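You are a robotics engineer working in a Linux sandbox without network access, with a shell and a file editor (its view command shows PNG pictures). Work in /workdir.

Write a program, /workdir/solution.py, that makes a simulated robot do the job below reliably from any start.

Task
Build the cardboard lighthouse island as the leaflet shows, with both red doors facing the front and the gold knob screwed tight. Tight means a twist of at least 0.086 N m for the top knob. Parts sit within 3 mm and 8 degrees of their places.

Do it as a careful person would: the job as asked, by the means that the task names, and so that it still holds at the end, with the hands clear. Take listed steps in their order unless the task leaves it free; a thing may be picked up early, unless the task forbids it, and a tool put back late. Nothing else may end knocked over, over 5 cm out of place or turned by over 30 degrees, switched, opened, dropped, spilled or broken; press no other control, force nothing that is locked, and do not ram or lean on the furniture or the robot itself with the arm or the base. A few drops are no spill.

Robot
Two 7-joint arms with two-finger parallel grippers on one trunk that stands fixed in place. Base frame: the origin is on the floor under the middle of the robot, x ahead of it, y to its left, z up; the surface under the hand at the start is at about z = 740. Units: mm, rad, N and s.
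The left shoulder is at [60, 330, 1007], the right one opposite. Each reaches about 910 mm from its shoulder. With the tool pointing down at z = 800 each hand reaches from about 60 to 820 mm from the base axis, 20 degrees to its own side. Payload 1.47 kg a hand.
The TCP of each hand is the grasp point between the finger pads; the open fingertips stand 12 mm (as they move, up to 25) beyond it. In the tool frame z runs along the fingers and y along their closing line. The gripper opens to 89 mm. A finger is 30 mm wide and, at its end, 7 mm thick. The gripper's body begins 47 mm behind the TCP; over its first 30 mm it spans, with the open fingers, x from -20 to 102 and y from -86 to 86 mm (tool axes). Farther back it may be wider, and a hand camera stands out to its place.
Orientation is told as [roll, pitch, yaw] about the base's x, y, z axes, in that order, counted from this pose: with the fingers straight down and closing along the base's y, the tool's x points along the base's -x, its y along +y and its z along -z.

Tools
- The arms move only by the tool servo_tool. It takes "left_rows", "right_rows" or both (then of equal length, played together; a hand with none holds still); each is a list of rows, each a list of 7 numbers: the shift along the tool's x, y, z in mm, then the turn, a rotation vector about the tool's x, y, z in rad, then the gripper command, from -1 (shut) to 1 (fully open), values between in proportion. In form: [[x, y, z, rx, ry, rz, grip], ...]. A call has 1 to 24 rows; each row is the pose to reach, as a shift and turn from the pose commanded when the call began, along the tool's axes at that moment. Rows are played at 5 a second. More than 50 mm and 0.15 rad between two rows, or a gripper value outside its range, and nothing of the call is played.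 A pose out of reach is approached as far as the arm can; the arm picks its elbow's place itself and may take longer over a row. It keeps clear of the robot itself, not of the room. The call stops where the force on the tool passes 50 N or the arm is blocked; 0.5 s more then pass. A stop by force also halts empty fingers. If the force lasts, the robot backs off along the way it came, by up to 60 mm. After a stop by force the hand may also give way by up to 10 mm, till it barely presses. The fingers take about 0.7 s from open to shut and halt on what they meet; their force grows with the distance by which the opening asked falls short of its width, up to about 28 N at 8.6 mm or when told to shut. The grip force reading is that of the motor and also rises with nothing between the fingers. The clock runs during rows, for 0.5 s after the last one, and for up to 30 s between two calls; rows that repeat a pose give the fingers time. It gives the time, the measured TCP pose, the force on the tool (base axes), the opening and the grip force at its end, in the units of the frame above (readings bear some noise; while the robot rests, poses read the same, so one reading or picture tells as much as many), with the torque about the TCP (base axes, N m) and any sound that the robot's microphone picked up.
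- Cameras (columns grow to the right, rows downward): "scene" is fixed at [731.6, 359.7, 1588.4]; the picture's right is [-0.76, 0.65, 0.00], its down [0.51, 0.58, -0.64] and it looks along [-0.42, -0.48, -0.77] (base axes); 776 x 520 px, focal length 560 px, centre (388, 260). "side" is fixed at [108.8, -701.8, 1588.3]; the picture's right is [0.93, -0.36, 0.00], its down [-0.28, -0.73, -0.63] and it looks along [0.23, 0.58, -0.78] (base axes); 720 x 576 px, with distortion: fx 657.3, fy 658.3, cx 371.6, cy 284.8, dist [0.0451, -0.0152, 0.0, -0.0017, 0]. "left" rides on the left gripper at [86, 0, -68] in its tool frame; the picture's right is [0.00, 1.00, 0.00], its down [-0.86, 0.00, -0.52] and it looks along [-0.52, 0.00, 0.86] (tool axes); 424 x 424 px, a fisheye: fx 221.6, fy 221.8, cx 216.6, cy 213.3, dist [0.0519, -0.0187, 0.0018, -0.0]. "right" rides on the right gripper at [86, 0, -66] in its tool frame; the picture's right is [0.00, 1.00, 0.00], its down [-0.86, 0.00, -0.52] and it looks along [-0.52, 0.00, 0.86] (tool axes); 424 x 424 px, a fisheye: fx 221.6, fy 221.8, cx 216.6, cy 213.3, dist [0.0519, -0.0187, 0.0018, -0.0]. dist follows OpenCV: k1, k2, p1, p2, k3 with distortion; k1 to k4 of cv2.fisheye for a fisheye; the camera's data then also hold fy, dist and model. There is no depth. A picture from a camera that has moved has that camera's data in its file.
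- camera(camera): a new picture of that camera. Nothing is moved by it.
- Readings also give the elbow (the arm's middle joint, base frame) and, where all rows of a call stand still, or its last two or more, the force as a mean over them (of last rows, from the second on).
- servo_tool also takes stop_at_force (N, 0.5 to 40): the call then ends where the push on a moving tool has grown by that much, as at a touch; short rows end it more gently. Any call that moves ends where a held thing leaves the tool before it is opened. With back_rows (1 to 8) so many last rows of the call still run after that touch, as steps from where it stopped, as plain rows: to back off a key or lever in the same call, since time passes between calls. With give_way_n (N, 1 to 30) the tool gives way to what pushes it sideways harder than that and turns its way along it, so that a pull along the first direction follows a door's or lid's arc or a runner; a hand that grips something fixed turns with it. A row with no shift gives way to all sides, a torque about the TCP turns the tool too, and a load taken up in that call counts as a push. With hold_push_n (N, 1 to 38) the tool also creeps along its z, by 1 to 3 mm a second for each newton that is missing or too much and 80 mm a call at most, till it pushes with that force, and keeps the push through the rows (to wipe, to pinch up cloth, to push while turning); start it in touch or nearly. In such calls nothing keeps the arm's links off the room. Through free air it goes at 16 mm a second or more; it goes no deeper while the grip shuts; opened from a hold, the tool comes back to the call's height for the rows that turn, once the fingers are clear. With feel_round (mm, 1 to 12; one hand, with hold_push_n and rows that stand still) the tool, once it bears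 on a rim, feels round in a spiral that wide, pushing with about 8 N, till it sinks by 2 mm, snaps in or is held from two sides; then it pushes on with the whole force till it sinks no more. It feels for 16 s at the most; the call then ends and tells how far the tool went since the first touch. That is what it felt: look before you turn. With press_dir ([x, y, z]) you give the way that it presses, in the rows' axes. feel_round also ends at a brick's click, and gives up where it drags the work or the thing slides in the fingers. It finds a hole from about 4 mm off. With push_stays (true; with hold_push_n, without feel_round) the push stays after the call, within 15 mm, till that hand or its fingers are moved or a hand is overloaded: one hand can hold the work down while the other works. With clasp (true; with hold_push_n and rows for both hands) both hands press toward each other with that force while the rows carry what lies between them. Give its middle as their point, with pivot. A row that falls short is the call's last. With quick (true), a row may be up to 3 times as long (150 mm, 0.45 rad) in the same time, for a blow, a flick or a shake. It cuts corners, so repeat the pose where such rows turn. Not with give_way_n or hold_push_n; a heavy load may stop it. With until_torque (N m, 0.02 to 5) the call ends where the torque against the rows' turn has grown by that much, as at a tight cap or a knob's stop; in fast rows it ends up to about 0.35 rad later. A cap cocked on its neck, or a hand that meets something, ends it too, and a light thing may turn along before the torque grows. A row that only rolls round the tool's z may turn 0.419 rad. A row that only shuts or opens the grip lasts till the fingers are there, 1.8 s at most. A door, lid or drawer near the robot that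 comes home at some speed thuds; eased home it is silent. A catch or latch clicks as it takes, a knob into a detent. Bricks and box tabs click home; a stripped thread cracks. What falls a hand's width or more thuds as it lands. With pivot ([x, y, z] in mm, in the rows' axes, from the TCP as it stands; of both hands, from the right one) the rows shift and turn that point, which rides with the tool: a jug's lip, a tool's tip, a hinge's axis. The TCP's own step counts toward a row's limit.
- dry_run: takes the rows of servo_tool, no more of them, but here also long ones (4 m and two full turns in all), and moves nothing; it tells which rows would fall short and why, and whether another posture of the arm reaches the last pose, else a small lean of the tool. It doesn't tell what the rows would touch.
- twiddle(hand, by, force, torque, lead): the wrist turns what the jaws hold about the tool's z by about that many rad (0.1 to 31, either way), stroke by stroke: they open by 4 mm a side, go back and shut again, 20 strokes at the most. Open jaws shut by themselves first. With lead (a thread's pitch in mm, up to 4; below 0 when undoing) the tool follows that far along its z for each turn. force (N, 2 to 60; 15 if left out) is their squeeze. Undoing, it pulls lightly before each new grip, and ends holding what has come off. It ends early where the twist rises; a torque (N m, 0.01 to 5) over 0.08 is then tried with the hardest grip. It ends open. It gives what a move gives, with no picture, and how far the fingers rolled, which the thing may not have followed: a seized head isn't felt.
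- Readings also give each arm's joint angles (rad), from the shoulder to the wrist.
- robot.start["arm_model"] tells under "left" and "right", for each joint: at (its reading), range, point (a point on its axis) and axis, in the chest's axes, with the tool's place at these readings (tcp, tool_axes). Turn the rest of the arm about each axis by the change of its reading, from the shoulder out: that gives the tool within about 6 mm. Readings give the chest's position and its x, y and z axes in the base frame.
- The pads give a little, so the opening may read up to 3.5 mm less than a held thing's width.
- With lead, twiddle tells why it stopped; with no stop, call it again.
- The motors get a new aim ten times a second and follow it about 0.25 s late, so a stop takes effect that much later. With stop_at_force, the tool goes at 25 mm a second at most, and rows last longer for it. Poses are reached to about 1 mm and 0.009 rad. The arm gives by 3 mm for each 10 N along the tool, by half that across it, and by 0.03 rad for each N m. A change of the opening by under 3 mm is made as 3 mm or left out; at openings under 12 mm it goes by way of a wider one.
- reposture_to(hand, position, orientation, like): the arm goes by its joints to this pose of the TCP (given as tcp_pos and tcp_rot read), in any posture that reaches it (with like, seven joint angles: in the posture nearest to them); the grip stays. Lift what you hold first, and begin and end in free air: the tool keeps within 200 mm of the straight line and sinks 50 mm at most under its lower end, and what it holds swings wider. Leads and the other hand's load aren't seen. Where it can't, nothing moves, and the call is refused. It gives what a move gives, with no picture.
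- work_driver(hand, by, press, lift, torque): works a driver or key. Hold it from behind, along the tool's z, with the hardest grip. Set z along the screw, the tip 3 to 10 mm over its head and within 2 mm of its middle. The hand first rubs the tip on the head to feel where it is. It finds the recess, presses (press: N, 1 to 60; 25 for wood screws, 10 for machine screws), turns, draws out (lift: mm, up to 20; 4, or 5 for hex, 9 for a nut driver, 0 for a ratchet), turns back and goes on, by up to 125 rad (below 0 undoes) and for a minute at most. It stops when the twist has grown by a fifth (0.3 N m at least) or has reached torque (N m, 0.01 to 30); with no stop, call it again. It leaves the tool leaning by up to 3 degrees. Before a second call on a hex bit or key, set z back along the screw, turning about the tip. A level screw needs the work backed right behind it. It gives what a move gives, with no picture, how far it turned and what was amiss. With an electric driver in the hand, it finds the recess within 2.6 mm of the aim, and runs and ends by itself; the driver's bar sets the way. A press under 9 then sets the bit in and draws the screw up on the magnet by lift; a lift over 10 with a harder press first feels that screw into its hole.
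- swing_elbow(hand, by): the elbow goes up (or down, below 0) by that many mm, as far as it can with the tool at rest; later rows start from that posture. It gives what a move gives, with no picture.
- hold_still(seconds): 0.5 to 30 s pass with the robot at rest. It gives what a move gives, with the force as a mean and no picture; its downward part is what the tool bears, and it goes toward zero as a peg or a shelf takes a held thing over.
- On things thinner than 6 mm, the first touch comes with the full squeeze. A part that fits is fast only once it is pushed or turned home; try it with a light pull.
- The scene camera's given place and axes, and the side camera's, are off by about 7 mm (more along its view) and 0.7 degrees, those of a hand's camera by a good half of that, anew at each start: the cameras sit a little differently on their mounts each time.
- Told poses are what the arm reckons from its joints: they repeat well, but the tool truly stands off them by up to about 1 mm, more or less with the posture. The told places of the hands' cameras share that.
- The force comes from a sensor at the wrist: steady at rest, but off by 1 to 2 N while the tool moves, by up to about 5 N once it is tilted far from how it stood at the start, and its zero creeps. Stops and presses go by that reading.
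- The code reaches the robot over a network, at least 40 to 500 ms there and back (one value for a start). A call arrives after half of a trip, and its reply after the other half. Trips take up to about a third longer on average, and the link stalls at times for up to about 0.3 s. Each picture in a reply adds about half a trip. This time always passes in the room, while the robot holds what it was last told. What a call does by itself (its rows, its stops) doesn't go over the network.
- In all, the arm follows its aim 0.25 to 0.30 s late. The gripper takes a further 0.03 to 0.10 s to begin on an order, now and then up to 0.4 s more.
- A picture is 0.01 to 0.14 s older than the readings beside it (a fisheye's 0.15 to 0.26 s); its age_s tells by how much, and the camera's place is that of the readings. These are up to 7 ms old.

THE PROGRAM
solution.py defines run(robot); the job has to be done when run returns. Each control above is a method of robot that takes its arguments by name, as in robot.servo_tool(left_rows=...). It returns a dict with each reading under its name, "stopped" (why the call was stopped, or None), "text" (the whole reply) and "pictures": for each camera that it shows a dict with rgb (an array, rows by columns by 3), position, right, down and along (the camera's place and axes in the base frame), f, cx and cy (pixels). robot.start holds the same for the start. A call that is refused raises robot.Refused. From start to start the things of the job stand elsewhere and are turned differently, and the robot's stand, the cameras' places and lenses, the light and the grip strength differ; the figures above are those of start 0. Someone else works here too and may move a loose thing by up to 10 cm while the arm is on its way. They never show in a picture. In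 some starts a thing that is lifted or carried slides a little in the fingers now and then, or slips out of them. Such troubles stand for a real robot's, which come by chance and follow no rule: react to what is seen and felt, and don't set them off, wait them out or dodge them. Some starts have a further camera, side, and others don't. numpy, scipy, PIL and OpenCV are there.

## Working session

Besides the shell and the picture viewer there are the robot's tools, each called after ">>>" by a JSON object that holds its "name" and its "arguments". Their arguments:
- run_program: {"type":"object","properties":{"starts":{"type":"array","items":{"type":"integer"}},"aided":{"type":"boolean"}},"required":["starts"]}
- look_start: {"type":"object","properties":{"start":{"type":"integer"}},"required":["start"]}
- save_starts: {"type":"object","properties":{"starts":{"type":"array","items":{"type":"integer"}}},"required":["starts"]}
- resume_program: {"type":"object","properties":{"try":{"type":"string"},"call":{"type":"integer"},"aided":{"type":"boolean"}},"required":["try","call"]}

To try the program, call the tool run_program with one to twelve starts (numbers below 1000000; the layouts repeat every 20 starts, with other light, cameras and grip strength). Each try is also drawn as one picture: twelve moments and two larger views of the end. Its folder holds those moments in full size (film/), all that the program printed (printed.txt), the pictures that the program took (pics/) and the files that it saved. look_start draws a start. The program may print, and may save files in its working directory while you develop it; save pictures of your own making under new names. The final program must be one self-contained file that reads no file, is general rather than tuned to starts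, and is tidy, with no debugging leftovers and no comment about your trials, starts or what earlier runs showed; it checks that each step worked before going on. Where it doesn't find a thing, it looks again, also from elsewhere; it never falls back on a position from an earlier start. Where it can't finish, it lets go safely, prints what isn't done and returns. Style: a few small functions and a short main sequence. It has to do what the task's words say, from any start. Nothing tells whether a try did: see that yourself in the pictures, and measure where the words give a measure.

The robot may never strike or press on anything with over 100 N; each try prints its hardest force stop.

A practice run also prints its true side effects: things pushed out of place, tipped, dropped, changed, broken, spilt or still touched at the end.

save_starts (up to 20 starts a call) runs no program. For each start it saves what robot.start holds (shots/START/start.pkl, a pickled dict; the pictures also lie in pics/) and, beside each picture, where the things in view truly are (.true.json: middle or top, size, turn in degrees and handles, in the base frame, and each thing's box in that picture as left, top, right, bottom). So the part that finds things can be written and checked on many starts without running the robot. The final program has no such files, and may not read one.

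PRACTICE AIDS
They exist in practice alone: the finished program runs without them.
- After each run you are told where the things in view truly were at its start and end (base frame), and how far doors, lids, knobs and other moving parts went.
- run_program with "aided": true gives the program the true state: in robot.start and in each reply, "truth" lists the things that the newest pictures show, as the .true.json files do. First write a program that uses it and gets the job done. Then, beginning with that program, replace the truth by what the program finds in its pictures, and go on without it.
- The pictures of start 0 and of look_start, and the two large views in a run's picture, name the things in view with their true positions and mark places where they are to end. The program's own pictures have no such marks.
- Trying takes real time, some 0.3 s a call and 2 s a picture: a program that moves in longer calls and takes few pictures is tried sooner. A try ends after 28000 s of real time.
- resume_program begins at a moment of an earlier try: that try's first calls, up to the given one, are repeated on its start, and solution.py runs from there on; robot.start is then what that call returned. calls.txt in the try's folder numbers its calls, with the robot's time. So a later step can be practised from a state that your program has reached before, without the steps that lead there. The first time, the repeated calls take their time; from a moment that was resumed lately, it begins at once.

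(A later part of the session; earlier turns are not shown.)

>>> {"name": "run_program", "arguments": {"starts": [61,62,63,64,66,67,68,69,71,74,77,78]}}

```text
start 61: the program ran to its end; ended at 1919 s after 824 calls; force stops 0; side effects: none; picture: runs/027_start61/film.png
truly, at the start (base frame, mm): tower foot middle [555.0, 90.0, 759.0], turned -20.0 degrees; large white drum middle [633.0, 227.0, 757.0], turned 21.0 degrees; large red drum middle [479.0, -328.0, 757.0], turned -77.0 degrees; middle white drum middle [663.0, -317.0, 757.0], turned 89.0 degrees; middle red drum middle [455.0, 95.0, 757.0], turned 35.0 degrees; small white drum middle [560.0, 221.0, 757.0], turned -16.0 degrees; small red drum middle [473.0, -473.0, 754.0], turned 3.0 degrees; gallery disc middle [449.0, 185.0, 755.0], turned 135.0 degrees; lantern drum middle [445.0, -419.0, 759.0], turned 167.0 degrees; tower roof middle [640.0, 85.0, 757.0], turned -90.0 degrees; cottage middle [546.0, -320.0, 761.0], turned 7.0 degrees; cottage roof middle [611.0, -445.0, 757.0], turned 94.0 degrees; chimney pot middle [758.0, 154.0, 757.0], turned -58.0 degrees; chimney pot middle [450.0, -213.0, 757.0], turned -2.0 degrees; fir tree middle [794.0, -354.0, 777.0], turned 5.0 degrees; fir tree middle [799.0, -430.0, 777.0], turned -163.0 degrees
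truly, at the end (base frame, mm): tower foot middle [651.0, -39.0, 791.0], turned -92.0 degrees; large white drum middle [651.0, -39.0, 809.0], turned -17.0 degrees; large red drum middle [651.0, -39.0, 825.0], turned -45.0 degrees; middle white drum middle [651.0, -39.0, 841.0], turned -177.0 degrees; middle red drum middle [651.0, -39.0, 857.0], turned 120.0 degrees; small white drum middle [651.0, -39.0, 873.0], turned 72.0 degrees; small red drum middle [651.0, -39.0, 889.0], turned 153.0 degrees; gallery disc middle [651.0, -39.0, 903.0], turned 119.0 degrees; lantern drum middle [651.0, -39.0, 919.0], turned -94.0 degrees; tower roof middle [651.0, -39.0, 937.0], turned -94.0 degrees; cottage middle [670.0, -138.0, 793.0], turned -92.0 degrees; cottage roof middle [670.0, -138.0, 813.0], turned 88.0 degrees; chimney pot middle [669.0, -153.0, 829.0], turned -123.0 degrees; chimney pot middle [671.0, -123.0, 829.0], turned -120.0 degrees; fir tree middle [593.0, -82.0, 797.0], turned 64.0 degrees; fir tree middle [612.0, -136.0, 797.0], turned -8.0 degrees
Trouble with the large white drum: the large white drum slipped out.
Trouble with the middle red drum: the middle red drum slipped out.
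Trouble with the small white drum: the small white drum slipped out.
Trouble with the tower roof: the tower roof had to be moved to a freer spot.
Trouble with the gold knob: the gold knob slipped out.
Trouble with the boat: the boat slipped out.
Trouble with the fir tree: the fir tree slipped out.
Trouble with the fir tree: the fir tree slipped out.
Trouble with the chimney pot: the fingers met something beside the chimney pot.
Trouble with the chimney pot: the right hand didn't arrive (out of reach).
Trouble with the chimney pot: the fingers met something beside the chimney pot.
Trouble with the chimney pot: the chimney pot cannot be set as it is held.
The lighthouse island is built.

start 62: the program ran to its end; ended at 1868 s after 863 calls; force stops 0; side effects: none; picture: runs/027_start62/film.png
truly, at the start (base frame, mm): tower foot middle [455.0, 190.0, 759.0], turned -20.0 degrees; large white drum middle [519.0, 332.0, 757.0], turned -45.0 degrees; large red drum middle [332.0, -38.0, 757.0], turned 107.0 degrees; middle white drum middle [552.0, -218.0, 757.0], turned -161.0 degrees; middle red drum middle [352.0, 165.0, 757.0], turned 19.0 degrees; small white drum middle [436.0, 311.0, 757.0], turned -58.0 degrees; small red drum middle [424.0, -300.0, 757.0], turned -15.0 degrees; gallery disc middle [370.0, 285.0, 755.0], turned -90.0 degrees; lantern drum middle [314.0, -258.0, 759.0], turned -131.0 degrees; tower roof middle [540.0, 185.0, 757.0], turned -90.0 degrees; cottage middle [454.0, -226.0, 761.0], turned -154.0 degrees; cottage roof middle [524.0, -330.0, 757.0], turned 46.0 degrees; chimney pot middle [645.0, 276.0, 757.0], turned 147.0 degrees; chimney pot middle [403.0, -77.0, 757.0], turned 75.0 degrees; fir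 tree middle [625.0, -200.0, 783.0], turned -90.0 degrees; fir tree middle [370.0, -284.0, 777.0], turned -23.0 degrees
truly, at the end (base frame, mm): tower foot middle [547.0, 55.0, 791.0], turned -90.0 degrees; large white drum middle [547.0, 55.0, 809.0], turned 132.0 degrees; large red drum middle [547.0, 55.0, 825.0], turned 137.0 degrees; middle white drum middle [547.0, 55.0, 841.0], turned 154.0 degrees; middle red drum middle [547.0, 55.0, 857.0], turned -45.0 degrees; small white drum middle [547.0, 55.0, 873.0], turned -90.0 degrees; small red drum middle [547.0, 55.0, 889.0], turned -50.0 degrees; gallery disc middle [547.0, 55.0, 903.0], turned -112.0 degrees; lantern drum middle [547.0, 55.0, 919.0], turned 5.0 degrees; tower roof middle [547.0, 55.0, 937.0], turned -105.0 degrees; cottage middle [454.0, -226.0, 761.0], turned -154.0 degrees; cottage roof middle [524.0, -330.0, 757.0], turned 46.0 degrees; chimney pot middle [645.0, 276.0, 757.0], turned 147.0 degrees; chimney pot middle [403.0, -77.0, 757.0], turned 75.0 degrees; fir tree middle [625.0, -200.0, 783.0], turned -90.0 degrees; fir tree middle [370.0, -284.0, 777.0], turned -23.0 degrees
Trouble with the large white drum: the large white drum slipped out.
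Trouble with the middle white drum: the middle white drum slipped out.
Trouble with the lantern drum: the lantern drum slipped out.
Trouble with the gold knob: the gold knob slipped out.
Trouble with the gold knob: the gold knob is nowhere to be seen.
Trouble with the gold knob: the gold knob is nowhere to be seen.
Trouble with the gold knob: the gold knob is nowhere to be seen.
Trouble with the gold knob: the gold knob is nowhere to be seen.
Trouble with the gold knob: the gold knob is nowhere to be seen.
Trouble with the gold knob: the gold knob is nowhere to be seen.
Trouble with the gold knob: the gold knob is nowhere to be seen.
Trouble with the gold knob: the gold knob is nowhere to be seen.
Stopping. Not done: gold knob, buoy, boat, cottage, sail, cottage roof, fir tree, fir tree, chimney pot, chimney pot

start 63: the program ran to its end; ended at 1184 s after 458 calls; force stops 0; side effects: none; picture: runs/027_start63/film.png
truly, at the start (base frame, mm): tower foot middle [405.0, 140.0, 759.0], turned -20.0 degrees; large white drum middle [468.0, 255.0, 757.0], turned -95.0 degrees; large red drum middle [283.0, -238.0, 757.0], turned -137.0 degrees; middle white drum middle [476.0, -268.0, 757.0], turned 163.0 degrees; middle red drum middle [320.0, 162.0, 757.0], turned -15.0 degrees; small white drum middle [305.0, 91.0, 757.0], turned 78.0 degrees; small red drum middle [370.0, -414.0, 757.0], turned -139.0 degrees; gallery disc middle [552.0, 278.0, 755.0], turned -76.0 degrees; lantern drum middle [400.0, -333.0, 759.0], turned -86.0 degrees; tower roof middle [490.0, 135.0, 757.0], turned -90.0 degrees; cottage middle [399.0, -224.0, 761.0], turned 114.0 degrees; cottage roof middle [661.0, -400.0, 757.0], turned -22.0 degrees;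 chimney pot middle [588.0, 220.0, 757.0], turned 115.0 degrees; chimney pot middle [348.0, -179.0, 757.0], turned 165.0 degrees; fir tree middle [480.0, -202.0, 765.0], turned -29.0 degrees; fir tree middle [465.0, -419.0, 768.0], turned 17.0 degrees
truly, at the end (base frame, mm): tower foot middle [498.0, 7.0, 791.0], turned -90.0 degrees; large white drum middle [498.0, 7.0, 809.0], turned 161.0 degrees; large red drum middle [498.0, 7.0, 825.0], turned -166.0 degrees; middle white drum middle [498.0, 7.0, 841.0], turned -148.0 degrees; middle red drum middle [498.0, 8.0, 857.0], turned 158.0 degrees; small white drum middle [498.0, 8.0, 873.0], turned 114.0 degrees; small red drum middle [498.0, 8.0, 889.0], turned -176.0 degrees; gallery disc middle [498.0, 7.0, 903.0], turned -105.0 degrees; lantern drum middle [498.0, 8.0, 919.0], turned -114.0 degrees; tower roof middle [498.0, 7.0, 937.0], turned -120.0 degrees; cottage middle [399.0, -224.0, 761.0], turned 114.0 degrees; cottage roof middle [661.0, -400.0, 757.0], turned -22.0 degrees; chimney pot middle [588.0, 220.0, 757.0], turned 115.0 degrees; chimney pot middle [348.0, -179.0, 757.0], turned 165.0 degrees; fir tree middle [480.0, -202.0, 765.0], turned -29.0 degrees; fir tree middle [465.0, -419.0, 768.0], turned 17.0 degrees
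Trouble with the large white drum: the large white drum slipped out.
Trouble with the middle red drum: the middle red drum slipped out.
Trouble with the gold knob: the gold knob is no longer where it was.
Trouble with the gold knob: the gold knob slipped out.
Trouble with the gold knob: no grasp reaches the gold knob.
Trouble with the gold knob: no grasp reaches the gold knob.
Trouble with the gold knob: no grasp reaches the gold knob.
Trouble with the gold knob: no grasp reaches the gold knob.
Trouble with the gold knob: no grasp reaches the gold knob.
Trouble with the gold knob: no grasp reaches the gold knob.
Trouble with the gold knob: no grasp reaches the gold knob.
Stopping. Not done: gold knob, buoy, boat, cottage, sail, cottage roof, fir tree, fir tree, chimney pot, chimney pot

start 64: the program ran to its end; ended at 480 s after 212 calls; force stops 0; side effects: none; picture: runs/027_start64/film.png
truly, at the start (base frame, mm): tower foot middle [467.0, 208.0, 759.0], turned 162.0 degrees; large white drum middle [512.0, 314.0, 757.0], turned 74.0 degrees; large red drum middle [353.0, -166.0, 757.0], turned -58.0 degrees; middle white drum middle [373.0, -68.0, 757.0], turned -85.0 degrees; middle red drum middle [378.0, 154.0, 757.0], turned 119.0 degrees; small white drum middle [662.0, 265.0, 757.0], turned -7.0 degrees; small red drum middle [325.0, -375.0, 753.0], turned 34.0 degrees; gallery disc middle [388.0, 311.0, 755.0], turned -17.0 degrees; lantern drum middle [436.0, -298.0, 759.0], turned 84.0 degrees; tower roof middle [540.0, 185.0, 757.0], turned -90.0 degrees; cottage middle [455.0, -227.0, 761.0], turned 2.0 degrees; cottage roof middle [565.0, -261.0, 757.0], turned 178.0 degrees; chimney pot middle [593.0, 324.0, 757.0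], turned -6.0 degrees; chimney pot middle [640.0, -78.0, 757.0], turned 121.0 degrees; fir tree middle [699.0, -246.0, 777.0], turned -168.0 degrees; fir tree middle [717.0, -341.0, 777.0], turned -7.0 degrees
truly, at the end (base frame, mm): tower foot middle [525.0, 91.0, 791.0], turned -116.0 degrees; large white drum middle [512.0, 314.0, 757.0], turned 74.0 degrees; large red drum middle [353.0, -166.0, 757.0], turned -58.0 degrees; middle white drum middle [373.0, -68.0, 757.0], turned -85.0 degrees; middle red drum middle [378.0, 154.0, 757.0], turned 119.0 degrees; small white drum middle [662.0, 265.0, 757.0], turned -7.0 degrees; small red drum middle [325.0, -375.0, 753.0], turned 34.0 degrees; gallery disc middle [388.0, 311.0, 755.0], turned -17.0 degrees; lantern drum middle [436.0, -298.0, 759.0], turned 84.0 degrees; tower roof middle [540.0, 185.0, 757.0], turned -90.0 degrees; cottage middle [455.0, -227.0, 761.0], turned 2.0 degrees; cottage roof middle [565.0, -261.0, 757.0], turned 178.0 degrees; chimney pot middle [593.0, 324.0, 757.0], turned -6.0 degrees; chimney pot middle [640.0, -78.0, 757.0], turned 121.0 degrees; fir tree middle [699.0, -246.0, 777.0], turned -168.0 degrees; fir tree middle [717.0, -341.0, 777.0], turned -7.0 degrees
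Trouble with the tower foot: the tower foot slipped out.
Trouble with the tower foot: no door is seen on the tower foot.
Trouble with the tower foot: no door is seen on the tower foot.
Trouble with the tower foot: no door is seen on the tower foot.
Trouble with the tower foot: no door is seen on the tower foot.
Trouble with the tower foot: no door is seen on the tower foot.
Trouble with the tower foot: no door is seen on the tower foot.
Trouble with the tower foot: no door is seen on the tower foot.
Trouble with the tower foot: no door is seen on the tower foot.
Stopping. Not done: tower foot, large white drum, large red drum, middle white drum, middle red drum, small white drum, small red drum, gallery disc, lantern drum, tower roof, gold knob, buoy, boat, cottage, sail, cottage roof, fir tree, fir tree, chimney pot, chimney pot

start 66: the program ran to its end; ended at 1242 s after 487 calls; force stops 0; side effects: none; picture: runs/027_start66/film.png
truly, at the start (base frame, mm): tower foot middle [555.0, 140.0, 759.0], turned -20.0 degrees; large white drum middle [650.0, 214.0, 757.0], turned 152.0 degrees; large red drum middle [460.0, -212.0, 757.0], turned -78.0 degrees; middle white drum middle [642.0, -279.0, 757.0], turned 68.0 degrees; middle red drum middle [459.0, 167.0, 757.0], turned 48.0 degrees; small white drum middle [574.0, 232.0, 757.0], turned -152.0 degrees; small red drum middle [445.0, -391.0, 757.0], turned 117.0 degrees; gallery disc middle [480.0, 268.0, 755.0], turned 127.0 degrees; lantern drum middle [541.0, -406.0, 759.0], turned -154.0 degrees; tower roof middle [640.0, 135.0, 757.0], turned -90.0 degrees; cottage middle [573.0, -272.0, 761.0], turned 56.0 degrees; cottage roof middle [625.0, -413.0, 757.0], turned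 -41.0 degrees; chimney pot middle [741.0, 285.0, 757.0], turned 156.0 degrees; chimney pot middle [443.0, -149.0, 757.0], turned 19.0 degrees; fir tree middle [497.0, -288.0, 777.0], turned 56.0 degrees; fir tree middle [812.0, -376.0, 777.0], turned -115.0 degrees
truly, at the end (base frame, mm): tower foot middle [647.0, 7.0, 791.0], turned -92.0 degrees; large white drum middle [647.0, 7.0, 809.0], turned 104.0 degrees; large red drum middle [647.0, 7.0, 825.0], turned -57.0 degrees; middle white drum middle [647.0, 7.0, 841.0], turned 126.0 degrees; middle red drum middle [647.0, 7.0, 857.0], turned 167.0 degrees; small white drum middle [647.0, 7.0, 873.0], turned 77.0 degrees; small red drum middle [647.0, 7.0, 889.0], turned -137.0 degrees; gallery disc middle [647.0, 7.0, 903.0], turned 110.0 degrees; lantern drum middle [647.0, 7.0, 919.0], turned -107.0 degrees; tower roof middle [489.0, 243.0, 757.0], turned -120.0 degrees; cottage middle [573.0, -272.0, 761.0], turned 56.0 degrees; cottage roof middle [625.0, -413.0, 757.0], turned -41.0 degrees; chimney pot middle [741.0, 285.0, 757.0], turned 156.0 degrees; chimney pot middle [443.0, -149.0, 757.0], turned 19.0 degrees; fir tree middle [497.0, -288.0, 777.0], turned 56.0 degrees; fir tree middle [812.0, -376.0, 777.0], turned -115.0 degrees
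Trouble with the tower foot: the tower foot is no longer where it was.
Trouble with the large white drum: the large white drum slipped out.
Trouble with the small white drum: the small white drum slipped out.
Trouble with the lantern drum: the lantern drum slipped out.
Trouble with the tower roof: the tower roof had to be moved to a freer spot.
Trouble with the tower roof: the tower roof had to be moved to a freer spot.
Trouble with the tower roof: the tower roof had to be moved to a freer spot.
Trouble with the tower roof: the tower roof had to be moved to a freer spot.
Trouble with the tower roof: the tower roof had to be moved to a freer spot.
Trouble with the tower roof: the tower roof had to be moved to a freer spot.
Trouble with the tower roof: the tower roof had to be moved to a freer spot.
Trouble with the tower roof: the tower roof had to be moved to a freer spot.
Trouble with the tower roof: the tower roof had to be moved to a freer spot.
Stopping. Not done: tower roof, gold knob, buoy, boat, cottage, sail, cottage roof, fir tree, fir tree, chimney pot, chimney pot

start 67: the program ran to its end; ended at 1966 s after 839 calls; force stops 0; side effects: none; picture: runs/027_start67/film.png
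truly, at the start (base frame, mm): tower foot middle [465.0, 118.0, 759.0], turned -171.0 degrees; large white drum middle [523.0, 210.0, 757.0], turned -64.0 degrees; large red drum middle [345.0, -254.0, 757.0], turned -7.0 degrees; middle white drum middle [548.0, -234.0, 757.0], turned 83.0 degrees; middle red drum middle [385.0, 79.0, 757.0], turned 16.0 degrees; small white drum middle [544.0, 129.0, 757.0], turned 126.0 degrees; small red drum middle [418.0, -361.0, 757.0], turned 176.0 degrees; gallery disc middle [370.0, 235.0, 755.0], turned -90.0 degrees; lantern drum middle [494.0, -377.0, 759.0], turned -28.0 degrees; tower roof middle [621.0, 275.0, 757.0], turned 111.0 degrees; cottage middle [438.0, -219.0, 761.0], turned 20.0 degrees; cottage roof middle [696.0, -350.0, 757.0], turned -47.0 degrees; chimney pot middle [382.0, 287.0, 757.0], turned -92.0 degrees; chimney pot middle [640.0, -207.0, 757.0], turned 32.0 degrees; fir tree middle [539.0, -297.0, 777.0], turned 112.0 degrees; fir tree middle [625.0, -305.0, 783.0], turned -90.0 degrees
truly, at the end (base frame, mm): tower foot middle [544.0, 10.0, 791.0], turned -87.0 degrees; large white drum middle [544.0, 10.0, 809.0], turned -96.0 degrees; large red drum middle [544.0, 10.0, 825.0], turned 24.0 degrees; middle white drum middle [545.0, 10.0, 841.0], turned 113.0 degrees; middle red drum middle [544.0, 10.0, 857.0], turned -43.0 degrees; small white drum middle [545.0, 9.0, 873.0], turned 129.0 degrees; small red drum middle [544.0, 10.0, 889.0], turned -36.0 degrees; gallery disc middle [545.0, 10.0, 903.0], turned -48.0 degrees; lantern drum middle [544.0, 10.0, 919.0], turned 0.0 degrees; tower roof middle [545.0, 10.0, 937.0], turned 65.0 degrees; cottage middle [569.0, -87.0, 793.0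], turned -89.0 degrees; cottage roof middle [569.0, -87.0, 813.0], turned -89.0 degrees; chimney pot middle [382.0, 287.0, 757.0], turned -92.0 degrees; chimney pot middle [640.0, -207.0, 757.0], turned 32.0 degrees; fir tree middle [523.0, -128.0, 795.0], turned 120.0 degrees; fir tree middle [489.0, -35.0, 797.0], turned 74.0 degrees
Trouble with the lantern drum: the lantern drum is no longer where it was.
Trouble with the buoy: the buoy slipped out.
Trouble with the boat: the boat slipped out.
Trouble with the fir tree: the fir tree slipped out.
Trouble with the fir tree: the fir tree is no longer where it was.
Trouble with the fir tree: the fir tree is no longer where it was.
Trouble with the fir tree: the fir tree is no longer where it was.
Trouble with the fir tree: the fir tree is no longer where it was.
Trouble with the fir tree: the fir tree is no longer where it was.
Trouble with the fir tree: the fir tree is no longer where it was.
Trouble with the fir tree: the fir tree is no longer where it was.
Trouble with the fir tree: the fir tree is no longer where it was.
Stopping. Not done: fir tree, chimney pot, chimney pot

start 68: the program ran to its end; ended at 2190 s after 932 calls; force stops 0; side effects: none; picture: runs/027_start68/film.png
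truly, at the start (base frame, mm): tower foot middle [475.0, 230.0, 759.0], turned 21.0 degrees; large white drum middle [512.0, 338.0, 757.0], turned -96.0 degrees; large red drum middle [278.0, -54.0, 757.0], turned -139.0 degrees; middle white drum middle [313.0, -225.0, 757.0], turned -86.0 degrees; middle red drum middle [320.0, 185.0, 757.0], turned -90.0 degrees; small white drum middle [600.0, 334.0, 757.0], turned 16.0 degrees; small red drum middle [394.0, -374.0, 754.0], turned 164.0 degrees; gallery disc middle [309.0, 278.0, 755.0], turned 158.0 degrees; lantern drum middle [330.0, -364.0, 759.0], turned -64.0 degrees; tower roof middle [412.0, 319.0, 757.0], turned -48.0 degrees; cottage middle [415.0, -193.0, 761.0], turned -116.0 degrees; cottage roof middle [511.0, -277.0, 757.0], turned -66.0 degrees; chimney pot middle [466.0, 162.0, 757.0], turned -52.0 degrees; chimney pot middle [287.0, -127.0, 757.0], turned -134.0 degrees; fir tree middle [577.0, -164.0, 777.0], turned 9.0 degrees; fir tree middle [433.0, -272.0, 777.0], turned -2.0 degrees
truly, at the end (base frame, mm): tower foot middle [499.0, 60.0, 791.0], turned -90.0 degrees; large white drum middle [498.0, 60.0, 809.0], turned -17.0 degrees; large red drum middle [499.0, 60.0, 825.0], turned 90.0 degrees; middle white drum middle [499.0, 60.0, 841.0], turned -26.0 degrees; middle red drum middle [499.0, 60.0, 857.0], turned -59.0 degrees; small white drum middle [499.0, 60.0, 873.0], turned -19.0 degrees; small red drum middle [499.0, 61.0, 889.0], turned -104.0 degrees; gallery disc middle [498.0, 60.0, 903.0], turned -169.0 degrees; lantern drum middle [498.0, 61.0, 919.0], turned 44.0 degrees; tower roof middle [498.0, 60.0, 937.0], turned -75.0 degrees; cottage middle [496.0, -48.0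, 798.0], turned -93.0 degrees; cottage roof middle [511.0, -277.0, 757.0], turned -66.0 degrees; chimney pot middle [462.0, 162.0, 757.0], turned -62.0 degrees; chimney pot middle [287.0, -127.0, 757.0], turned -134.0 degrees; fir tree middle [577.0, -164.0, 777.0], turned 9.0 degrees; fir tree middle [433.0, -272.0, 777.0], turned -2.0 degrees
Trouble with the large white drum: the large white drum slipped out.
Trouble with the large red drum: the large red drum slipped out.
Trouble with the middle red drum: the middle red drum slipped out.
Trouble with the gallery disc: the gallery disc slipped out.
Trouble with the gallery disc: the gallery disc is nowhere to be seen.
Trouble with the gallery disc: the gallery disc is nowhere to be seen.
Trouble with the gallery disc: the fingers did not close on the gallery disc.
Trouble with the gallery disc: the gallery disc is not at its place.
Trouble with the lantern drum: the lantern drum slipped out.
Trouble with the cottage: the cottage slipped out.
Trouble with the cottage: the cottage is no longer where it was.
Trouble with the cottage: the cottage is no longer where it was.
Trouble with the cottage: no door is seen on the cottage.
Trouble with the cottage: the cottage is no longer where it was.
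Trouble with the cottage: no door is seen on the cottage.
Trouble with the cottage: no door is seen on the cottage.
Trouble with the cottage: no door is seen on the cottage.
Trouble with the cottage: no door is seen on the cottage.
Stopping. Not done: cottage, sail, cottage roof, fir tree, fir tree, chimney pot, chimney pot

start 69: the program ran to its end; ended at 1578 s after 638 calls; force stops 0; side effects: none; picture: runs/027_start69/film.png
truly, at the start (base frame, mm): tower foot middle [397.0, 97.0, 759.0], turned -98.0 degrees; large white drum middle [499.0, 103.0, 757.0], turned -176.0 degrees; large red drum middle [295.0, -330.0, 757.0], turned -179.0 degrees; middle white drum middle [490.0, -345.0, 757.0], turned -90.0 degrees; middle red drum middle [320.0, 35.0, 757.0], turned -90.0 degrees; small white drum middle [562.0, 181.0, 757.0], turned 121.0 degrees; small red drum middle [377.0, -478.0, 757.0], turned 106.0 degrees; gallery disc middle [442.0, 179.0, 755.0], turned -111.0 degrees; lantern drum middle [280.0, -513.0, 759.0], turned -85.0 degrees; tower roof middle [362.0, 178.0, 757.0], turned 89.0 degrees; cottage middle [391.0, -325.0, 761.0], turned 140.0 degrees; cottage roof middle [430.0, -409.0, 757.0], turned 169.0 degrees; chimney pot middle [330.0, -14.0, 757.0], turned 74.0 degrees; chimney pot middle [346.0, -261.0, 757.0], turned -14.0 degrees; fir tree middle [575.0, -350.0, 783.0], turned -90.0 degrees; fir tree middle [307.0, -454.0, 777.0], turned -174.0 degrees
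truly, at the end (base frame, mm): tower foot middle [495.0, -90.0, 791.0], turned -89.0 degrees; large white drum middle [496.0, -90.0, 809.0], turned -174.0 degrees; large red drum middle [496.0, -90.0, 825.0], turned -116.0 degrees; middle white drum middle [495.0, -90.0, 841.0], turned -7.0 degrees; middle red drum middle [495.0, -90.0, 857.0], turned -165.0 degrees; small white drum middle [495.0, -90.0, 873.0], turned 110.0 degrees; small red drum middle [495.0, -90.0, 889.0], turned -175.0 degrees; gallery disc middle [496.0, -90.0, 903.0], turned -137.0 degrees; lantern drum middle [496.0, -90.0, 919.0], turned 17.0 degrees; tower roof middle [496.0, -90.0, 937.0], turned 76.0 degrees; cottage middle [519.0, -188.0, 793.0], turned -89.0 degrees; cottage roof middle [519.0, -187.0, 813.0], turned -90.0 degrees; chimney pot middle [519.0, -202.0, 829.0], turned -122.0 degrees; chimney pot middle [519.0, -172.0, 829.0], turned -178.0 degrees; fir tree middle [461.0, -188.0, 797.0], turned -39.0 degrees; fir tree middle [440.0, -134.0, 797.0], turned 108.0 degrees
Trouble with the tower foot: the tower foot slipped out.
Trouble with the middle white drum: the middle white drum is no longer where it was.
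Trouble with the middle red drum: the middle red drum slipped out.
Trouble with the small white drum: the small white drum slipped out.
Trouble with the gold knob: the gold knob slipped out.
Trouble with the gold knob: no grasp reaches the gold knob.
Trouble with the cottage roof: the cottage roof slipped out.
Trouble with the chimney pot: the chimney pot slipped out.
Trouble with the chimney pot: no grasp reaches the chimney pot.
The lighthouse island is built.

start 71: the program ran to its end; ended at 1959 s after 803 calls; force stops 0; side effects: none; picture: runs/027_start71/film.png
truly, at the start (base frame, mm): tower foot middle [418.0, 287.0, 759.0], turned -99.0 degrees; large white drum middle [490.0, 335.0, 757.0], turned -90.0 degrees; large red drum middle [279.0, -180.0, 757.0], turned -57.0 degrees; middle white drum middle [490.0, -145.0, 757.0], turned -90.0 degrees; middle red drum middle [315.0, 225.0, 757.0], turned 90.0 degrees; small white drum middle [422.0, 367.0, 757.0], turned -13.0 degrees; small red drum middle [380.0, -221.0, 757.0], turned -138.0 degrees; gallery disc middle [328.0, 347.0, 755.0], turned 135.0 degrees; lantern drum middle [409.0, -328.0, 755.0], turned 32.0 degrees; tower roof middle [551.0, 226.0, 757.0], turned 77.0 degrees; cottage middle [405.0, -150.0, 761.0], turned -110.0 degrees; cottage roof middle [290.0, -323.0, 755.0], turned -105.0 degrees; chimney pot middle [593.0, 141.0, 757.0], turned -81.0 degrees; chimney pot middle [350.0, -52.0, 757.0], turned -86.0 degrees; fir tree middle [584.0, -34.0, 765.0], turned 14.0 degrees; fir tree middle [529.0, -371.0, 756.0], turned -5.0 degrees
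truly, at the end (base frame, mm): tower foot middle [499.0, 111.0, 791.0], turned -91.0 degrees; large white drum middle [499.0, 111.0, 809.0], turned -105.0 degrees; large red drum middle [499.0, 111.0, 825.0], turned -15.0 degrees; middle white drum middle [499.0, 111.0, 841.0], turned -44.0 degrees; middle red drum middle [499.0, 111.0, 857.0], turned 12.0 degrees; small white drum middle [499.0, 111.0, 873.0], turned -23.0 degrees; small red drum middle [499.0, 111.0, 889.0], turned -92.0 degrees; gallery disc middle [499.0, 111.0, 903.0], turned 104.0 degrees; lantern drum middle [499.0, 111.0, 919.0], turned -79.0 degrees; tower roof middle [499.0, 111.0, 937.0], turned 91.0 degrees; cottage middle [519.0, 12.0, 793.0], turned -92.0 degrees; cottage roof middle [519.0, 13.0, 813.0], turned 89.0 degrees; chimney pot middle [612.0, 106.0, 760.0], turned -54.0 degrees; chimney pot middle [519.0, 28.0, 829.0], turned -6.0 degrees; fir tree middle [461.0, 13.0, 797.0], turned -49.0 degrees; fir tree middle [442.0, 69.0, 797.0], turned 128.0 degrees
Trouble with the tower foot: the tower foot slipped out.
Trouble with the small white drum: the small white drum slipped out.
Trouble with the lantern drum: the lantern drum slipped out.
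Trouble with the gold knob: the gold knob slipped out.
Trouble with the gold knob: no grasp reaches the gold knob.
Trouble with the cottage: the cottage slipped out.
Trouble with the cottage roof: the cottage roof slipped out.
Trouble with the chimney pot: the chimney pot slipped out.
Trouble with the chimney pot: no grasp reaches the chimney pot.
Trouble with the chimney pot: no grasp reaches the chimney pot.
Trouble with the chimney pot: no grasp reaches the chimney pot.
Trouble with the chimney pot: no grasp reaches the chimney pot.
Trouble with the chimney pot: no grasp reaches the chimney pot.
Trouble with the chimney pot: no grasp reaches the chimney pot.
Trouble with the chimney pot: no grasp reaches the chimney pot.
Trouble with the chimney pot: no grasp reaches the chimney pot.
Trouble with the chimney pot: no grasp reaches the chimney pot.
Stopping. Not done: chimney pot

start 74: the program ran to its end; ended at 1418 s after 686 calls; force stops 0; side effects: none; picture: runs/027_start74/film.png
truly, at the start (base frame, mm): tower foot middle [505.0, 140.0, 759.0], turned -20.0 degrees; large white drum middle [622.0, 114.0, 757.0], turned 87.0 degrees; large red drum middle [374.0, -232.0, 757.0], turned -99.0 degrees; middle white drum middle [607.0, -231.0, 757.0], turned 43.0 degrees; middle red drum middle [420.0, 135.0, 757.0], turned -90.0 degrees; small white drum middle [400.0, 69.0, 757.0], turned 50.0 degrees; small red drum middle [582.0, -419.0, 756.0], turned -13.0 degrees; gallery disc middle [413.0, 209.0, 755.0], turned -173.0 degrees; lantern drum middle [546.0, -340.0, 759.0], turned -6.0 degrees; tower roof middle [519.0, 272.0, 757.0], turned -162.0 degrees; cottage middle [467.0, -278.0, 761.0], turned 161.0 degrees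; cottage roof middle [508.0, -406.0, 757.0], turned -7.0 degrees; chimney pot middle [567.0, 179.0, 757.0], turned 48.0 degrees; chimney pot middle [420.0, -145.0, 757.0], turned -90.0 degrees; fir tree middle [675.0, -250.0, 783.0], turned -90.0 degrees; fir tree middle [626.0, -352.0, 777.0], turned 106.0 degrees
truly, at the end (base frame, mm): tower foot middle [595.0, 7.0, 791.0], turned -90.0 degrees; large white drum middle [596.0, 8.0, 809.0], turned -72.0 degrees; large red drum middle [595.0, 8.0, 825.0], turned -46.0 degrees; middle white drum middle [596.0, 7.0, 841.0], turned 42.0 degrees; middle red drum middle [490.0, 95.0, 770.0], turned 7.0 degrees; small white drum middle [400.0, 69.0, 757.0], turned 50.0 degrees; small red drum middle [582.0, -419.0, 756.0], turned -13.0 degrees; gallery disc middle [413.0, 209.0, 755.0], turned -173.0 degrees; lantern drum middle [546.0, -340.0, 759.0], turned -6.0 degrees; tower roof middle [519.0, 272.0, 757.0], turned -162.0 degrees; cottage middle [467.0, -278.0, 761.0], turned 161.0 degrees; cottage roof middle [508.0, -406.0, 757.0], turned -7.0 degrees; chimney pot middle [567.0, 179.0, 757.0], turned 48.0 degrees; chimney pot middle [420.0, -145.0, 757.0], turned -90.0 degrees; fir tree middle [675.0, -250.0, 783.0], turned -90.0 degrees; fir tree middle [626.0, -352.0, 777.0], turned 106.0 degrees
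Trouble with the large white drum: the large white drum slipped out.
Trouble with the middle red drum: the middle red drum slipped out.
Trouble with the middle red drum: the middle red drum is nowhere to be seen.
Trouble with the middle red drum: the middle red drum is nowhere to be seen.
Trouble with the middle red drum: the middle red drum is nowhere to be seen.
Trouble with the middle red drum: the middle red drum is nowhere to be seen.
Trouble with the middle red drum: the middle red drum is nowhere to be seen.
Trouble with the middle red drum: the middle red drum is nowhere to be seen.
Trouble with the middle red drum: the middle red drum is nowhere to be seen.
Trouble with the middle red drum: the middle red drum is nowhere to be seen.
Stopping. Not done: middle red drum, small white drum, small red drum, gallery disc, lantern drum, tower roof, gold knob, buoy, boat, cottage, sail, cottage roof, fir tree, fir tree, chimney pot, chimney pot

start 77: the program ran to its end; ended at 1782 s after 649 calls; force stops 0; side effects: none; picture: runs/027_start77/film.png
truly, at the start (base frame, mm): tower foot middle [440.0, 210.0, 759.0], turned 171.0 degrees; large white drum middle [462.0, 333.0, 757.0], turned 104.0 degrees; large red drum middle [327.0, -222.0, 757.0], turned -164.0 degrees; middle white drum middle [546.0, -170.0, 757.0], turned -99.0 degrees; middle red drum middle [561.0, 176.0, 757.0], turned -26.0 degrees; small white drum middle [621.0, 311.0, 757.0], turned 71.0 degrees; small red drum middle [455.0, -295.0, 757.0], turned -90.0 degrees; gallery disc middle [357.0, 292.0, 755.0], turned 55.0 degrees; lantern drum middle [541.0, -348.0, 759.0], turned 176.0 degrees; tower roof middle [625.0, 174.0, 757.0], turned -2.0 degrees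; cottage middle [458.0, -215.0, 761.0], turned -81.0 degrees; cottage roof middle [440.0, -371.0, 755.0], turned -4.0 degrees; chimney pot middle [631.0, 90.0, 757.0], turned 89.0 degrees; chimney pot middle [369.0, -160.0, 757.0], turned 75.0 degrees; fir tree middle [625.0, -200.0, 783.0], turned -90.0 degrees; fir tree middle [689.0, -298.0, 777.0], turned 50.0 degrees
truly, at the end (base frame, mm): tower foot middle [547.0, 60.0, 791.0], turned -90.0 degrees; large white drum middle [547.0, 60.0, 809.0], turned 73.0 degrees; large red drum middle [546.0, 59.0, 825.0], turned -94.0 degrees; middle white drum middle [546.0, 60.0, 841.0], turned -101.0 degrees; middle red drum middle [546.0, 59.0, 857.0], turned -108.0 degrees; small white drum middle [546.0, 59.0, 873.0], turned -63.0 degrees; small red drum middle [546.0, 60.0, 889.0], turned -121.0 degrees; gallery disc middle [546.0, 60.0, 903.0], turned 60.0 degrees; lantern drum middle [546.0, 60.0, 919.0], turned -155.0 degrees; tower roof middle [546.0, 60.0, 937.0], turned 20.0 degrees; cottage middle [567.0, -39.0, 793.0], turned -91.0 degrees; cottage roof middle [440.0, -371.0, 755.0], turned -4.0 degrees; chimney pot middle [631.0, 90.0, 757.0], turned 89.0 degrees; chimney pot middle [369.0, -160.0, 757.0], turned 75.0 degrees; fir tree middle [625.0, -200.0, 783.0], turned -89.0 degrees; fir tree middle [689.0, -298.0, 777.0], turned 50.0 degrees
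Trouble with the middle red drum: the middle red drum is no longer where it was.
Trouble with the small white drum: the small white drum slipped out.
Trouble with the gallery disc: the gallery disc slipped out.
Trouble with the gold knob: the gold knob slipped out.
Trouble with the buoy: the buoy slipped out.
Trouble with the sail: the sail slipped out.
Trouble with the sail: the sail is no longer where it was.
Trouble with the sail: no grasp reaches the sail.
Trouble with the sail: the fingers did not close on the sail.
Trouble with the sail: no grasp reaches the sail.
Trouble with the sail: no grasp reaches the sail.
Trouble with the sail: no grasp reaches the sail.
Trouble with the sail: no grasp reaches the sail.
Trouble with the sail: the fingers did not close on the sail.
Stopping. Not done: sail, cottage roof, fir tree, fir tree, chimney pot, chimney pot

start 78: the program did not end by itself; ended at 100 s after 60 calls; force stops 0; side effects: none; picture: runs/027_start78/film.png
truly, at the start (base frame, mm): tower foot middle [505.0, 90.0, 759.0], turned -20.0 degrees; large white drum middle [611.0, 211.0, 757.0], turned -55.0 degrees; large red drum middle [376.0, -268.0, 757.0], turned -153.0 degrees; middle white drum middle [590.0, -295.0, 757.0], turned -90.0 degrees; middle red drum middle [420.0, 85.0, 757.0], turned -90.0 degrees; small white drum middle [505.0, 185.0, 757.0], turned -90.0 degrees; small red drum middle [679.0, -477.0, 753.0], turned -167.0 degrees; gallery disc middle [398.0, 182.0, 755.0], turned -164.0 degrees; lantern drum middle [452.0, -462.0, 759.0], turned -166.0 degrees; tower roof middle [606.0, 69.0, 757.0], turned 42.0 degrees; cottage middle [489.0, -318.0, 761.0], turned -53.0 degrees; cottage roof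 middle [576.0, -414.0, 757.0], turned 62.0 degrees; chimney pot middle [670.0, 148.0, 757.0], turned 123.0 degrees; chimney pot middle [445.0, -187.0, 757.0], turned -117.0 degrees; fir tree middle [675.0, -300.0, 783.0], turned -90.0 degrees; fir tree middle [751.0, -469.0, 768.0], turned 95.0 degrees
truly, at the end (base frame, mm): tower foot middle [505.0, 90.0, 759.0], turned -20.0 degrees; large white drum middle [611.0, 211.0, 757.0], turned -55.0 degrees; large red drum middle [376.0, -268.0, 757.0], turned -153.0 degrees; middle white drum middle [590.0, -295.0, 757.0], turned -90.0 degrees; middle red drum middle [420.0, 85.0, 757.0], turned -90.0 degrees; small white drum middle [505.0, 185.0, 757.0], turned -90.0 degrees; small red drum middle [679.0, -477.0, 753.0], turned -167.0 degrees; gallery disc middle [398.0, 182.0, 755.0], turned -164.0 degrees; lantern drum middle [452.0, -462.0, 759.0], turned -166.0 degrees; tower roof middle [606.0, 69.0, 757.0], turned 42.0 degrees; cottage middle [489.0, -318.0, 761.0], turned -53.0 degrees; cottage roof middle [576.0, -414.0, 757.0], turned 62.0 degrees; chimney pot middle [670.0, 148.0, 757.0], turned 123.0 degrees; chimney pot middle [445.0, -187.0, 757.0], turned -117.0 degrees; fir tree middle [675.0, -300.0, 783.0], turned -90.0 degrees; fir tree middle [751.0, -469.0, 768.0], turned 95.0 degrees
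```

```bash
cd /workdir; ls; ls runs | tail -30; wc -l dev/src/*.py; cat runs/027_start78/printed.txt | tail -20; tail -30 runs/027_start78/log.txt
```

```text
dev
pics
runs
shots
solution.py
start0
v
021_start3
022_start3
023_start3
024_start21
024_start24
024_start25
024_start30
024_start31
024_start32
025_start41
025_start44
025_start45
025_start50
025_start51
025_start53
025_start55
025_start56
026_start0
027_start61
027_start62
027_start63
027_start64
027_start66
027_start67
027_start68
027_start69
027_start71
027_start74
027_start77
027_start78
  175 dev/src/10_geo.py
  134 dev/src/20_kit.py
  223 dev/src/30_view.py
  141 dev/src/40_find.py
  241 dev/src/50_hand.py
  141 dev/src/60_plan.py
  216 dev/src/70_table.py
  386 dev/src/80_job.py
 1657 total
   calibration [0.88 0.92 0.83 0.88 0.84 0.84 0.84 0.82] [-0.   -0.07  0.21  0.87 -0.05  1.01 -0.41] [ 564.41 -105.2   749.15] [ 83.53  -0.07 -61.92]
   calibration [0.83 0.88 0.92 0.86 0.88 0.86 0.68 0.79] [-0.    0.23  0.43 -0.27 -0.23  0.4  -0.25] [ 564.18 -105.28  748.7 ] [ 84.38  -1.16 -68.04]
```

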